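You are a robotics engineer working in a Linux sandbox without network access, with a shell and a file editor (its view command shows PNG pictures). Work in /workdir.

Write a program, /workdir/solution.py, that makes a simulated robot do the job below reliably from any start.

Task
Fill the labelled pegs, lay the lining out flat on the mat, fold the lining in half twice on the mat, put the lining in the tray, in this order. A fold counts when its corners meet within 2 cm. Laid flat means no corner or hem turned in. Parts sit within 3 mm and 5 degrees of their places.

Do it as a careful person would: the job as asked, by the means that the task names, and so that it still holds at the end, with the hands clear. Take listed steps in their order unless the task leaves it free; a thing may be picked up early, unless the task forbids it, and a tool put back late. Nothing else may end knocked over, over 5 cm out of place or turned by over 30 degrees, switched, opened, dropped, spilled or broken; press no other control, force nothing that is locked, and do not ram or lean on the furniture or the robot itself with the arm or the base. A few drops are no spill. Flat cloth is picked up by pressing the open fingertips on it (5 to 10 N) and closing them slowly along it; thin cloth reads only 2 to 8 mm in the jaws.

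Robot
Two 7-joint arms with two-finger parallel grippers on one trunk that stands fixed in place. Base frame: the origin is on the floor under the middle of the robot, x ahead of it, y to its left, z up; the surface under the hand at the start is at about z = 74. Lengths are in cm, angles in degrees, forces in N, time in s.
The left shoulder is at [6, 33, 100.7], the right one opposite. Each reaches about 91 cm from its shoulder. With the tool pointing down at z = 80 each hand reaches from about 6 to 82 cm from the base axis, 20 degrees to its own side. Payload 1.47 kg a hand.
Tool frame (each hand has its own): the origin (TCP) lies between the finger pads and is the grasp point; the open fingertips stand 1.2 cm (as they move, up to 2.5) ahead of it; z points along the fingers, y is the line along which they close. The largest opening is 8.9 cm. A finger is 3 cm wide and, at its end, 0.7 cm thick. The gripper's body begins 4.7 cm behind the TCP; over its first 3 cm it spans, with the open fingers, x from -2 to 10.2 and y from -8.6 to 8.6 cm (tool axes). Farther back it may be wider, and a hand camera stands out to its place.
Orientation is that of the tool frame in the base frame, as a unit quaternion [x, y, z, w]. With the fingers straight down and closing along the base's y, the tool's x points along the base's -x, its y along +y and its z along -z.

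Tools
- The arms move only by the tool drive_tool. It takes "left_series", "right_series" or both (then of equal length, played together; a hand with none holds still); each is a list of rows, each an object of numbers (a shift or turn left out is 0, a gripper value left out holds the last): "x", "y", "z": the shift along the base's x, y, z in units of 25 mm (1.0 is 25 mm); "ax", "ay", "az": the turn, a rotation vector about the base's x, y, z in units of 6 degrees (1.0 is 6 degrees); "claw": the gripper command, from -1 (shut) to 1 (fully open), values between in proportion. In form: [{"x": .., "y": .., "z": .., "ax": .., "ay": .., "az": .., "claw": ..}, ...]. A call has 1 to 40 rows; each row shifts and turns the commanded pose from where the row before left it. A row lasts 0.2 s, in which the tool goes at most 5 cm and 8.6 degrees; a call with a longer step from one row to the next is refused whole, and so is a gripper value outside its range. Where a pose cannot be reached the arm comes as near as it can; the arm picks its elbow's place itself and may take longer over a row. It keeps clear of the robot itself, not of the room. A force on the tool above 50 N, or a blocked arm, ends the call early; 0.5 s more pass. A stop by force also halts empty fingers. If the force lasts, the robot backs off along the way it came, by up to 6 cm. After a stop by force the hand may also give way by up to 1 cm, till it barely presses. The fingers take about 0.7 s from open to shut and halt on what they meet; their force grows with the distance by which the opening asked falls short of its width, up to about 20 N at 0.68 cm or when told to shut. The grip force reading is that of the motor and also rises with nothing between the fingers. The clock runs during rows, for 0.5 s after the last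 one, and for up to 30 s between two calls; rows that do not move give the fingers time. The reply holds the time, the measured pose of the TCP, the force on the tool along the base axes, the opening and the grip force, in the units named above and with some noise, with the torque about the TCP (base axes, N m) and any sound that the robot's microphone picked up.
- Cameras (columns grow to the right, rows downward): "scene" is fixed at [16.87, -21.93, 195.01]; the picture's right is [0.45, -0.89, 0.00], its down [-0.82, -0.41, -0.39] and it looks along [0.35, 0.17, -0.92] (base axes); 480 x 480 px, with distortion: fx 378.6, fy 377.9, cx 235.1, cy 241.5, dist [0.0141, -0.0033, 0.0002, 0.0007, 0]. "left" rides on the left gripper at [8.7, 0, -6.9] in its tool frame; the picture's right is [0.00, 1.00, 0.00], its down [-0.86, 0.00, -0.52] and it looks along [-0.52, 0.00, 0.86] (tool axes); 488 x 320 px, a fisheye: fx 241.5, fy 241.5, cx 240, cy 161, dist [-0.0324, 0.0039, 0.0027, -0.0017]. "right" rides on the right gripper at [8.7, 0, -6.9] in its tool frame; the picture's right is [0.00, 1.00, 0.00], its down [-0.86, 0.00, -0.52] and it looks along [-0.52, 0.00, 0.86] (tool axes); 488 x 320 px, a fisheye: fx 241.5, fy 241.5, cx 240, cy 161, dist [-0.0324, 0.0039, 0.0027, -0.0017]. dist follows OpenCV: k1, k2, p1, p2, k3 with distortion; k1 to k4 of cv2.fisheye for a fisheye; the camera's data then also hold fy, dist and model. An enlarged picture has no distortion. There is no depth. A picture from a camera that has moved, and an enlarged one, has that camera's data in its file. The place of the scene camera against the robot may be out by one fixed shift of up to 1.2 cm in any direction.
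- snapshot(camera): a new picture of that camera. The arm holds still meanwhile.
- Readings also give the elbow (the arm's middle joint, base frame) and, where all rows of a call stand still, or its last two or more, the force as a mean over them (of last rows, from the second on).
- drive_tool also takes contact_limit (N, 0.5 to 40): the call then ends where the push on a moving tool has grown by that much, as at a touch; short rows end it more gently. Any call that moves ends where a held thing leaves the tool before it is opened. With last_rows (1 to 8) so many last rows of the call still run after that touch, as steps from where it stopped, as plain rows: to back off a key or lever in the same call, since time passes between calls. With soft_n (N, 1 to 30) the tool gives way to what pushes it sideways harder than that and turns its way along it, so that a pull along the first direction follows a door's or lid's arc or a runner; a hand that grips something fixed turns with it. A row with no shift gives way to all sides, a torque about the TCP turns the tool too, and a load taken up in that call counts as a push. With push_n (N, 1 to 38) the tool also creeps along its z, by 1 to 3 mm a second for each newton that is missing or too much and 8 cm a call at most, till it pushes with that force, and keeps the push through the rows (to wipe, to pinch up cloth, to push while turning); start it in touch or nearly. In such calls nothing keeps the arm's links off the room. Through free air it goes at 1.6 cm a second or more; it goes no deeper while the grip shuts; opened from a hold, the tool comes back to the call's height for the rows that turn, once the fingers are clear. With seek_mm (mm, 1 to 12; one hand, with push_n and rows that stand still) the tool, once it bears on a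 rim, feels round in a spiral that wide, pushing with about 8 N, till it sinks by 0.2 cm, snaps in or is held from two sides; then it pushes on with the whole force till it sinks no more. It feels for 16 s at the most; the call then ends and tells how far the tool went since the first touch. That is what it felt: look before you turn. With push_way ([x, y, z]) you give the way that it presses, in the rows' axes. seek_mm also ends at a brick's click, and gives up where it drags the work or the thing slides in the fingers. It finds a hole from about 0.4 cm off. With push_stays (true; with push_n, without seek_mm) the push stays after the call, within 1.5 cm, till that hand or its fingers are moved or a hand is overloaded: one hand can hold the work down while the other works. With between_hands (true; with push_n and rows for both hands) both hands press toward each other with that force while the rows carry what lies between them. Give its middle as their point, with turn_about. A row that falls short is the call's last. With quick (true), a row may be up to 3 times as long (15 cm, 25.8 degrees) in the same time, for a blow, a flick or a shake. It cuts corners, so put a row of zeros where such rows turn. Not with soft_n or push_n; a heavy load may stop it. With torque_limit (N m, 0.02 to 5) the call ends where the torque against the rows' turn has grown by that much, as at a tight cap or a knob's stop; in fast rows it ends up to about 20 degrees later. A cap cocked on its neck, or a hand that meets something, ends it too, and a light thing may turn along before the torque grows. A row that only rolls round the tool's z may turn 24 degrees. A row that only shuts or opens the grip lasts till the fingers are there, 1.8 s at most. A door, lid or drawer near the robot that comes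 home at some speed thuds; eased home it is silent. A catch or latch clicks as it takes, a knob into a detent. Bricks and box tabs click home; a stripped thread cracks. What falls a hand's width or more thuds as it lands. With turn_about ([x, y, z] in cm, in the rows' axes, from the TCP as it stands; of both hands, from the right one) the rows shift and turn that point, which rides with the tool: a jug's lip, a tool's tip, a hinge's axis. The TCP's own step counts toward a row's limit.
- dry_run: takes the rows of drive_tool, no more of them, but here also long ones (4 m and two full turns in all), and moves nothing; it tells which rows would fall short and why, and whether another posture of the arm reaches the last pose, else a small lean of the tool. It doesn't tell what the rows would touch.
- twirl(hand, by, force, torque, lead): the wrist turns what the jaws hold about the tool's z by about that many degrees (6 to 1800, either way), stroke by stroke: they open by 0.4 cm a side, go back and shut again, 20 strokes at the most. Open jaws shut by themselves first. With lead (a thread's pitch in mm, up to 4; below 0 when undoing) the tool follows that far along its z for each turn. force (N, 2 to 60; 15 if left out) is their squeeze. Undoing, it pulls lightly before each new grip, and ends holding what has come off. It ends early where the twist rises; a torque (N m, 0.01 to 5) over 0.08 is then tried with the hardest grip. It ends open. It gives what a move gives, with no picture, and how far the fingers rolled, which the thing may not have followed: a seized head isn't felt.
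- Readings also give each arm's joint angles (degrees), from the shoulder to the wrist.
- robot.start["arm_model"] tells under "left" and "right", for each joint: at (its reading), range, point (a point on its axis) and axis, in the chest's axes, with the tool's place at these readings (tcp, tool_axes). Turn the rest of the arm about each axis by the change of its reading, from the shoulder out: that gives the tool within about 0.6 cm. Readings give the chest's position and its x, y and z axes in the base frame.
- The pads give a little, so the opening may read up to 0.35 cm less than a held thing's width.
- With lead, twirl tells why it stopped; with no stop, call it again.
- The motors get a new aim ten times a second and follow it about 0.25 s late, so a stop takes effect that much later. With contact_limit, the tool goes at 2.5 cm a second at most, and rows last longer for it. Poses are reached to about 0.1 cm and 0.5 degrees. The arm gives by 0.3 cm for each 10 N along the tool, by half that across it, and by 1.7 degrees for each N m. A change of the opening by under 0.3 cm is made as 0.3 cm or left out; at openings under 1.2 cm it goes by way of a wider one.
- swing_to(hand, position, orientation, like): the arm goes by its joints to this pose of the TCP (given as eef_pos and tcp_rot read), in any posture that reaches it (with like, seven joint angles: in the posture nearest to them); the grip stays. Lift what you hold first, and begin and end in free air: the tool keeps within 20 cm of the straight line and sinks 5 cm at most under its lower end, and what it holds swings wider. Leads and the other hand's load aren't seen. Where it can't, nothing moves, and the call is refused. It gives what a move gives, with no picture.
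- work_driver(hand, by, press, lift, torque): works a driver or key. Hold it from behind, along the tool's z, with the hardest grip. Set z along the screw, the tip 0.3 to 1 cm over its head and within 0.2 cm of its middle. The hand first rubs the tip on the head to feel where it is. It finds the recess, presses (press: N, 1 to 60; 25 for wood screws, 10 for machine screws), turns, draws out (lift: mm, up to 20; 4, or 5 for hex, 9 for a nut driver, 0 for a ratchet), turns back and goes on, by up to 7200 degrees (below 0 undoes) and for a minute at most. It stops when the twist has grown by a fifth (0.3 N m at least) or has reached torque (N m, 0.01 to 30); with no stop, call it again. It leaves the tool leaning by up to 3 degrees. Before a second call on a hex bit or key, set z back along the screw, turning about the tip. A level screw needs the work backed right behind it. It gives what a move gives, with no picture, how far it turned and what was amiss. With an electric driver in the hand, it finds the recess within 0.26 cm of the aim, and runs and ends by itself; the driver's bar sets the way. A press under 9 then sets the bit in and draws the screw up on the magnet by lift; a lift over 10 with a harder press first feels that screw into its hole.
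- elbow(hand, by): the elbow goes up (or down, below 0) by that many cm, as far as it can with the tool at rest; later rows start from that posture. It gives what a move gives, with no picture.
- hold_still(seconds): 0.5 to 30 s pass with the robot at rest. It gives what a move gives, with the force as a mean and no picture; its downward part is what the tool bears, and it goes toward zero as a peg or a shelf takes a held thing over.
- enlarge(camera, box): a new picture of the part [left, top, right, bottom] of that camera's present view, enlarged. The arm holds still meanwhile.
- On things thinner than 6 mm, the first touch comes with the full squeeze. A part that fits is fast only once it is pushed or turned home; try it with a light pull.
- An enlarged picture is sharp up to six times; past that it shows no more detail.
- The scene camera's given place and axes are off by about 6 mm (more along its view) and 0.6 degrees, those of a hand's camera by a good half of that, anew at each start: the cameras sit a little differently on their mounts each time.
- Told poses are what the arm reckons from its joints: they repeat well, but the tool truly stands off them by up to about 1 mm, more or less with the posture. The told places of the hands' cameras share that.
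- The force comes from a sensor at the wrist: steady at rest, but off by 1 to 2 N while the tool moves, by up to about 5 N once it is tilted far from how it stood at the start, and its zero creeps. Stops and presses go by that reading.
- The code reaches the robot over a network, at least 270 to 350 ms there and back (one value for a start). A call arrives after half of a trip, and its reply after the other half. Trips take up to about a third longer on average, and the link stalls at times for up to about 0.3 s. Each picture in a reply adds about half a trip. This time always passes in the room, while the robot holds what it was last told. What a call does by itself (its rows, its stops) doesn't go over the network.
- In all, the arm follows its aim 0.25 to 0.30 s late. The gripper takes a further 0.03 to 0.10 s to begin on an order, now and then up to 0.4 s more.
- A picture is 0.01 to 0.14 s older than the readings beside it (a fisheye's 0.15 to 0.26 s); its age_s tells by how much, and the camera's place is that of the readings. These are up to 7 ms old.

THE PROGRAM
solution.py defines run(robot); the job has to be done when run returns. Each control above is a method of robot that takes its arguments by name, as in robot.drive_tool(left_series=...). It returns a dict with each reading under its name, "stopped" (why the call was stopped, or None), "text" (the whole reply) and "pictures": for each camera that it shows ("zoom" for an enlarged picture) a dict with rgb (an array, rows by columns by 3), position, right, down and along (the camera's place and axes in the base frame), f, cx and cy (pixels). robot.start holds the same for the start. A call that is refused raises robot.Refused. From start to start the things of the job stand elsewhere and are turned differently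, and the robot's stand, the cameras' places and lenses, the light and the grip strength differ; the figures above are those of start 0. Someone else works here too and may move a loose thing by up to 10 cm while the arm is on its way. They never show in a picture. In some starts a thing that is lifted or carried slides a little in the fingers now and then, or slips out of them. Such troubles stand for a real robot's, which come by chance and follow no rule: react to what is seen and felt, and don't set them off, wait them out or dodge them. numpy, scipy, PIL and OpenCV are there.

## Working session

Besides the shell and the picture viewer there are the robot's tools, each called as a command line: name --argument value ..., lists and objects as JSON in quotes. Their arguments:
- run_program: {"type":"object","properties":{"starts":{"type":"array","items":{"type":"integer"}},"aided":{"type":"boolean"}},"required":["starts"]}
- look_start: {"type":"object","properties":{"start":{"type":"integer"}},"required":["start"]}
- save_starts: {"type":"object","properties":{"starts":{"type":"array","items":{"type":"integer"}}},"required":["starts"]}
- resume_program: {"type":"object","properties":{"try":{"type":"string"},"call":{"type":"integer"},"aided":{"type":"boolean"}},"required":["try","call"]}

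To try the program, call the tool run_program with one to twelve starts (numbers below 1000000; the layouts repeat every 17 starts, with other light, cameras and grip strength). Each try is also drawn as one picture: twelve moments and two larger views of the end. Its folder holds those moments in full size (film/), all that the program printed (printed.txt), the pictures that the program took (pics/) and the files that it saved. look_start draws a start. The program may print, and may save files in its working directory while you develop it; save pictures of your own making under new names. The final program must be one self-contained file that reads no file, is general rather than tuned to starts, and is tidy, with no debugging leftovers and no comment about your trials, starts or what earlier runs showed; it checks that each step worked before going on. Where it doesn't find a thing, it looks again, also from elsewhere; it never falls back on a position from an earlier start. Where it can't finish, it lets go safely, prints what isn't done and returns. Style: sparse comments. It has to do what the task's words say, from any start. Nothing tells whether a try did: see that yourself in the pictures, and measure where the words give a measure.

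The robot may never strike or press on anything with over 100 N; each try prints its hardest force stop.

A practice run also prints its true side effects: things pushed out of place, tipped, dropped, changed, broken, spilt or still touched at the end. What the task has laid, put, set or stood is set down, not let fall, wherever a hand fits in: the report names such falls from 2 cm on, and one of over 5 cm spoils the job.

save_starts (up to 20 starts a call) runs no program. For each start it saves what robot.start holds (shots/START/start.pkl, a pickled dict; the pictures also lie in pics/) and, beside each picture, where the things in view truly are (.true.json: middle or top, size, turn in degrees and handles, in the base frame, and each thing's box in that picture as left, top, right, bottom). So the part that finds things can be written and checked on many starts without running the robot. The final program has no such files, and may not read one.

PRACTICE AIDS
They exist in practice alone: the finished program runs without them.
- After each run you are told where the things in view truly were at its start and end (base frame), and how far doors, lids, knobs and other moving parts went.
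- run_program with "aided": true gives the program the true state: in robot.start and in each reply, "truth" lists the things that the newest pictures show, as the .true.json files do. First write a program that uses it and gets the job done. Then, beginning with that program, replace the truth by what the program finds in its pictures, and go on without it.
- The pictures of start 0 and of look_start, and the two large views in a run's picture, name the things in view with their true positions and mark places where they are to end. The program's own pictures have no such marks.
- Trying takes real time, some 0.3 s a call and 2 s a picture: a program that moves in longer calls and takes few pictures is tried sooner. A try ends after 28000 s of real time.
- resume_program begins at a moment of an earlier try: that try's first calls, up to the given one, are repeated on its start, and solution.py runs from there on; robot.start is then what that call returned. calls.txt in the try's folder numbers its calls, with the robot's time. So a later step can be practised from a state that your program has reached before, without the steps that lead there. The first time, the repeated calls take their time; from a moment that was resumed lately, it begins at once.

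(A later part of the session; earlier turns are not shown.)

```bash
cd /workdir; for s in 67 68 69 70 71 72 73 74 75 76 77 78; do echo == $s; grep -h "^CLOTH\|^TRAY\|^FOLD\|^CURL\|^TURNED\|^CHECK\|^WIDTHS\|^ANEW\|^FLAT\|^FAILED\|^in well" runs/072_start$s/log.txt | sed 's/ open.*//' | cut -c1-75; done
```

```text
== 67
CLOTH 263.4
FLAT t 1962.0 gaps [39.3, 39.3, 31.9, 32.3, 50.7, 50.8]
FOLD1 t 1988.7 gaps [39.6, 39.2, 0.3, 0.5, 39.4, 39.4]
WIDTHS [16.24, 16.51, 16.54]
CHECK [-0.5  0.4 -0.2 -0.4] -0.3
FOLD2 t 2061.1 gaps [1.9, 1.5, 0.3, 1.1, 1.5, 1.9]
CHECK [-0.3 -0.5  0.2 -0.4] -0.3
CURL t 2126.8 gaps [1.9, 1.4, 0.3, 1.0, 1.4, 1.8]
TURNED t 2181.8 gaps [1.8, 1.2, 0.3, 1.1, 1.3, 1.8]
CHECK [0.6 0.1 0.2 0.4] -0.3
TRAY t 2232.1 gaps [1.4, 1.0, 0.2, 0.7, 1.1, 1.4]
in well [ 8.9 10.4]
CHECK [0.4 0.4 0.4 0.6] -0.3
== 68
CLOTH 204.9
FLAT t 858.7 gaps [39.3, 38.7, 32.3, 32.1, 50.5, 50.7]
FOLD1 t 890.5 gaps [39.3, 39.4, 1.1, 0.4, 39.4, 39.3]
WIDTHS [16.5, 16.55, 16.6]
CHECK [-0.3  0.3  0.1  0. ] -1.0
FOLD2 t 960.1 gaps [0.4, 2.6, 2.4, 0.3, 0.8, 2.4]
CHECK [ 0.4 -0.1  0.4 -0.5] -0.3
CURL t 1022.3 gaps [0.5, 2.6, 2.3, 0.5, 1.0, 2.4]
TURNED t 1062.2 gaps [0.6, 2.5, 2.1, 0.2, 0.8, 2.3]
CHECK [-0.1 -0.8  0.2 -0.3] -0.1
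CHECK [-0.6 -1.   0.1 -0.3] -0.4
TRAY t 1134.7 gaps [0.2, 3.6, 3.6, 0.2, 0.4, 3.6]
in well [10.8 13.2]
CHECK [-1.3  0.9 -1.8 -0.1] 0.1
ANEW the lining is not in the tray
== 69
CLOTH 234.7
FLAT t 2110.6 gaps [39.2, 38.5, 32.5, 31.7, 50.3, 50.5]
FOLD1 t 2137.4 gaps [37.3, 36.1, 4.8, 2.3, 38.9, 34.8]
WIDTHS [16.32, 16.29, 15.63]
ANEW the first fold is not in the middle
== 70
CLOTH 198.6
FLAT t 957.9 gaps [39.4, 38.9, 32.5, 32.5, 51.1, 50.7]
FOLD1 t 984.8 gaps [39.1, 39.7, 0.4, 0.3, 39.4, 39.4]
WIDTHS [16.65, 16.61, 16.5]
CHECK [-0.5 -0.4 -0.4 -1. ] -0.9
FOLD2 t 1059.8 gaps [1.6, 2.9, 1.2, 0.3, 1.9, 2.7]
CHECK [-0.4 -0.5  0.1 -0.7] -0.5
CURL t 1119.3 gaps [1.7, 2.8, 1.1, 0.2, 1.9, 2.6]
TURNED t 1159.8 gaps [1.7, 2.9, 1.0, 0.4, 2.0, 2.6]
CHECK [ 0.3 -0.3 -0.1  0.1] -0.4
TRAY t 1217.8 gaps [2.9, 4.1, 1.3, 0.4, 3.2, 3.9]
in well [ 8.3 12.1]
CHECK [-0.1  1.3 -0.   2. ] -0.6
== 71
CLOTH 184.6
FLAT t 424.3 gaps [39.1, 39.5, 32.3, 32.5, 51.0, 50.8]
FOLD1 t 452.8 gaps [39.1, 39.6, 0.6, 0.3, 39.3, 39.4]
WIDTHS [16.66, 16.4, 16.51]
CHECK [ 0.2  0.7 -0.1 -0.3] -0.1
FOLD2 t 523.9 gaps [1.0, 1.2, 0.4, 0.4, 1.3, 0.9]
CHECK [ 0.  -0.2  0.5 -0.3] -0.2
CURL t 581.7 gaps [1.0, 1.3, 0.4, 0.4, 1.4, 1.0]
TURNED t 621.7 gaps [1.0, 1.4, 0.5, 0.4, 1.4, 1.1]
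CHECK [0.4 0.1 0.3 0.4] -0.2
CHECK [0.2 0.2 0.4 0.3] -0.2
TRAY t 703.6 gaps [0.8, 3.2, 2.4, 0.2, 0.8, 3.2]
in well [11.2 13.7]
CHECK [-0.1  1.7 -0.1  1. ] -0.4
ANEW the lining is not in the tray
FLAT t 1332.1 gaps [38.7, 39.5, 32.5, 32.3, 50.6, 51.0]
FOLD1 t 1363.8 gaps [39.2, 39.6, 0.5, 0.4, 39.5, 39.3]
WIDTHS [16.54, 16.48, 16.6]
CHECK [-0.2  0.1  0.  -0.2] -0.4
FOLD2 t 1433.7 gaps [2.1, 2.4, 2.7, 0.4, 2.3, 2.1]
CHECK [-0.2 -0.3  0.3 -0.1] -0.3
CURL t 1488.0 gaps [2.2, 2.5, 2.7, 0.3, 2.3, 2.2]
TURNED t 1528.2 gaps [2.3, 2.3, 2.6, 0.3, 2.4, 2.0]
CHECK [0.6 0.1 0.2 0. ] -0.2
CHECK [0.6 0.1 0.1 0.1] -0.3
CHECK [-0.4  0.5  0.3  0.2] -0.5
ANEW the folded lining cannot be picked up
FLAT t 2426.3 gaps [38.8, 39.3, 31.5, 32.5, 50.6, 50.4]
FOLD1 t 2454.5 gaps [38.7, 39.5, 0.6, 0.8, 39.5, 38.7]
WIDTHS [16.53, 16.64, 16.62]
CHECK [-0.6  0.4  0.  -0. ] -0.8
FOLD2 t 2532.8 gaps [0.9, 3.7, 3.5, 0.6, 1.4, 3.3]
CHECK [ 0.7 -0.3  0.2 -1. ] -0.3
CURL t 2594.9 gaps [0.8, 3.6, 3.4, 0.6, 1.3, 3.3]
TURNED t 2635.3 gaps [0.9, 3.6, 3.4, 0.5, 1.3, 3.2]
CHECK [ 0.5 -0.9  1.  -0. ] -0.0
CHECK [-0.3 -0.7  0.6  0.3] -0.3
CHECK [-0.3 -0.3  0.3  0.3] -0.5
TRAY t 2731.6 gaps [0.4, 5.9, 5.5, 0.2, 0.6, 5.8]
in well [ 9.6 12.1]
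CHECK [-0.7  1.6  0.2  0.7] -1.0
== 72
CLOTH 191.4
FLAT t 786.5 gaps [39.4, 39.1, 32.0, 31.8, 50.4, 50.8]
FOLD1 t 812.9 gaps [39.3, 39.4, 0.3, 0.8, 39.2, 39.5]
WIDTHS [16.51, 16.42, 16.49]
CHECK [-0.   1.4  0.4  1.4] -0.7
FOLD2 t 919.5 gaps [1.9, 1.5, 0.4, 0.9, 1.2, 2.1]
CHECK [0.4 0.7 1.3 0.8] -0.4
CURL t 976.0 gaps [1.8, 1.5, 0.4, 0.9, 1.1, 2.1]
TURNED t 1028.0 gaps [1.7, 1.4, 0.5, 1.0, 1.0, 1.9]
CHECK [ 0.3  0.4 -0.2  0.2] -0.1
TRAY t 1077.2 gaps [3.4, 0.9, 0.8, 2.9, 0.7, 3.7]
in well [10.6 12.9]
CHECK [-0.4  1.9  0.4  0.7] -0.8
ANEW the lining is not in the tray
FLAT t 1527.8 gaps [39.0, 39.1, 32.4, 32.3, 51.2, 50.2]
FOLD1 t 1558.7 gaps [39.3, 39.2, 0.4, 0.8, 39.6, 38.9]
WIDTHS [16.51, 16.57, 16.66]
CHECK [0.2 1.7 0.7 1.5] -0.6
FOLD2 t 1633.3 gaps [1.5, 0.5, 0.3, 0.9, 0.6, 1.4]
CHECK [0.5 0.6 1.  0.3] -0.1
CURL t 1692.0 gaps [1.6, 0.7, 0.4, 0.9, 0.7, 1.5]
TURNED t 1741.2 gaps [1.6, 0.7, 0.4, 0.9, 0.7, 1.6]
CHECK [ 0.5 -0.2  0.3  0.1] -0.4
TRAY t 1790.7 gaps [3.1, 0.9, 0.3, 3.1, 1.0, 3.3]
in well [ 9.6 12.8]
CHECK [-0.3  1.7  0.5  0.4] -0.9
ANEW the lining is not in the tray
FLAT t 2516.9 gaps [39.0, 39.2, 32.5, 32.3, 51.3, 50.3]
FOLD1 t 2547.5 gaps [38.8, 39.4, 0.6, 3.3, 39.6, 38.6]
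WIDTHS [16.45, 16.33, 16.37]
CHECK [0.3 1.6 0.7 0.5] -0.9
FOLD2 t 2632.2 gaps [1.6, 7.7, 8.4, 3.3, 4.4, 8.7]
CHECK [ 1.3  0.6  1.3 -0.3] -0.4
CURL t 2691.3 gaps [1.3, 7.6, 8.3, 3.3, 4.3, 8.5]
TURNED t 2740.7 gaps [1.1, 7.6, 8.4, 3.3, 4.1, 8.6]
CHECK [-0.  -0.5  1.  -0. ] 0.1
TRAY t 2789.8 gaps [2.6, 10.3, 9.2, 3.3, 5.4, 10.3]
in well [ 8.7 12.2]
CHECK [-0.6  1.3  0.5  1.3] -0.9
== 73
CLOTH 209.3
FLAT t 435.5 gaps [39.5, 39.6, 32.6, 32.5, 51.2, 51.2]
FOLD1 t 462.9 gaps [39.7, 39.7, 0.5, 0.4, 39.6, 39.8]
WIDTHS [16.71, 16.71, 16.68]
CHECK [-0.2  0.   0.  -0.1] -0.1
FOLD2 t 552.7 gaps [0.3, 0.4, 0.4, 0.3, 0.5, 0.3]
CHECK [-0.1 -0.3  0.4 -0.4] -0.1
CURL t 613.7 gaps [0.3, 0.5, 0.3, 0.2, 0.5, 0.4]
TURNED t 653.8 gaps [0.2, 0.5, 0.3, 0.2, 0.4, 0.4]
CHECK [ 0.4 -0.2  0.1  0.1] 0.0
TRAY t 698.3 gaps [0.2, 0.5, 0.3, 0.2, 0.4, 0.4]
in well [ 8.3 10.1]
CHECK [0.1 0.  0.2 0.2] 0.1
== 74
CLOTH 268.1
FLAT t 720.5 gaps [39.3, 39.7, 32.3, 32.4, 50.8, 51.3]
FOLD1 t 747.5 gaps [39.6, 39.8, 0.9, 0.7, 39.6, 39.8]
WIDTHS [16.41, 16.53, 16.72]
CHECK [-0.1  1.   0.3  0.5] -0.6
FOLD2 t 844.8 gaps [1.2, 0.5, 0.9, 0.6, 1.2, 0.6]
CHECK [ 0.   0.4  1.  -0. ] -0.3
CURL t 906.5 gaps [1.3, 0.5, 0.9, 0.6, 1.3, 0.6]
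TURNED t 959.2 gaps [1.2, 0.5, 0.9, 0.6, 1.2, 0.5]
CHECK [ 0.8 -0.5  0.1  0.3] 0.1
TRAY t 1007.9 gaps [1.1, 0.2, 0.8, 0.6, 0.9, 0.6]
in well [ 8.8 10.3]
CHECK [0.4 0.  0.2 0.4] 0.0
== 75
CLOTH 183.8
FLAT t 465.3 gaps [39.5, 39.5, 32.4, 32.2, 50.8, 51.3]
FOLD1 t 492.0 gaps [39.6, 39.8, 0.4, 0.5, 39.5, 39.9]
WIDTHS [16.73, 16.45, 16.72]
CHECK [-0.2  0.1  0.3  0.4] 0.0
FOLD2 t 560.9 gaps [0.1, 0.3, 0.4, 0.4, 0.5, 0.4]
CHECK [-0.1 -0.1  0.6 -0.3] 0.0
CURL t 623.7 gaps [0.1, 0.6, 0.4, 0.3, 0.4, 0.5]
TURNED t 663.6 gaps [0.2, 0.6, 0.4, 0.3, 0.3, 0.4]
CHECK [ 0.5 -0.3  0.2 -0.2] -0.1
TRAY t 720.3 gaps [0.3, 0.6, 0.1, 0.2, 0.5, 0.4]
in well [ 8.8 10.1]
CHECK [ 0.2 -0.1  0.1 -0.2] 0.0
== 76
CLOTH 190.1
FLAT t 457.5 gaps [39.7, 39.6, 32.7, 32.6, 51.2, 51.6]
FOLD1 t 488.6 gaps [39.7, 39.6, 0.5, 0.5, 39.5, 39.8]
WIDTHS [16.55, 16.49, 16.58]
CHECK [-0.   0.4  0.1 -0.2] -0.2
FOLD2 t 562.9 gaps [0.5, 0.2, 0.5, 0.5, 0.6, 0.6]
CHECK [ 0.1 -0.2  0.2 -0.3] -0.1
CURL t 622.2 gaps [0.5, 0.2, 0.6, 0.4, 0.6, 0.6]
TURNED t 662.4 gaps [0.5, 0.2, 0.5, 0.4, 0.5, 0.6]
CHECK [ 0.4 -0.5 -0.1 -0.3] -0.2
TRAY t 708.4 gaps [2.4, 0.5, 0.4, 2.5, 0.5, 2.6]
in well [ 8.6 10.7]
CHECK [-0.5 -0.3 -0.  -0.3] -0.2
== 77
CLOTH 225.4
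FLAT t 537.6 gaps [39.2, 39.7, 32.1, 32.7, 50.7, 51.4]
FOLD1 t 564.6 gaps [39.2, 39.9, 0.7, 0.3, 39.4, 39.7]
WIDTHS [16.69, 16.54, 16.48]
CHECK [-0.3  0.1 -0.  -0.4] -0.3
FOLD2 t 635.2 gaps [0.5, 1.1, 0.7, 0.2, 0.6, 0.9]
CHECK [-0.2 -0.4  0.4 -0.4] -0.1
CURL t 695.2 gaps [0.5, 1.1, 0.7, 0.2, 0.7, 0.9]
TURNED t 748.9 gaps [0.5, 1.1, 0.7, 0.2, 0.7, 1.0]
CHECK [ 0.3 -0.4 -0.  -0.2] -0.3
TRAY t 798.7 gaps [0.4, 0.9, 0.6, 0.2, 0.4, 0.8]
in well [8.6 9.9]
CHECK [ 0.1 -0.3  0.2 -0.1] -0.3
== 78
CLOTH 193.6
FLAT t 409.7 gaps [38.6, 39.5, 32.1, 32.0, 50.0, 51.1]
FOLD1 t 436.8 gaps [39.1, 39.7, 4.2, 3.3, 41.2, 37.3]
WIDTHS [16.61, 16.12, 16.12]
CHECK [ 0.3 -0.6 -0.4 -2.5] -1.1
ANEW the corners of the folded lining do not meet
FLAT t 1363.5 gaps [39.1, 39.5, 32.2, 32.5, 50.9, 50.9]
FOLD1 t 1390.7 gaps [39.2, 39.5, 0.5, 0.6, 39.6, 39.1]
WIDTHS [16.51, 16.61, 16.51]
CHECK [-0.2  0.9  0.2 -0.1] -0.7
FOLD2 t 1465.2 gaps [1.2, 0.4, 0.5, 0.7, 0.9, 0.9]
CHECK [ 0.1 -0.3  0.4 -0.5] -0.2
CURL t 1523.3 gaps [1.2, 0.5, 0.5, 0.7, 0.9, 1.0]
TURNED t 1563.7 gaps [1.2, 0.5, 0.4, 0.7, 0.8, 1.0]
CHECK [ 0.2 -0.1  0.2  0. ] -0.1
TRAY t 1608.9 gaps [3.3, 0.3, 0.3, 3.3, 0.3, 3.3]
in well [10.7 12.8]
CHECK [-0.3  1.5  0.6  0.4] -1.0
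ANEW the lining is not in the tray
FLAT t 2053.0 gaps [39.0, 38.7, 32.5, 32.1, 50.9, 50.2]
FOLD1 t 2080.0 gaps [39.1, 39.5, 0.3, 1.2, 39.7, 38.9]
WIDTHS [16.53, 16.61, 16.58]
CHECK [-0.1  0.5 -0.2  0. ] 0.3
FOLD2 t 2153.5 gaps [2.8, 0.8, 0.2, 2.2, 0.8, 2.6]
CHECK [-0.1 -0.4  0.5 -0.5] -0.0
CURL t 2215.7 gaps [2.7, 0.9, 0.2, 2.2, 0.9, 2.6]
TURNED t 2255.9 gaps [2.7, 0.9, 0.3, 2.1, 0.8, 2.7]
CHECK [ 0.5 -0.2  0.  -0.2] 0.0
CHECK [-0.3  0.2 -0.  -0.4] -0.1
CHECK [-0.2  0.1  0.  -0.3] -0.1
ANEW the folded lining cannot be picked up
FAILED the folded lining cannot be picked up
```

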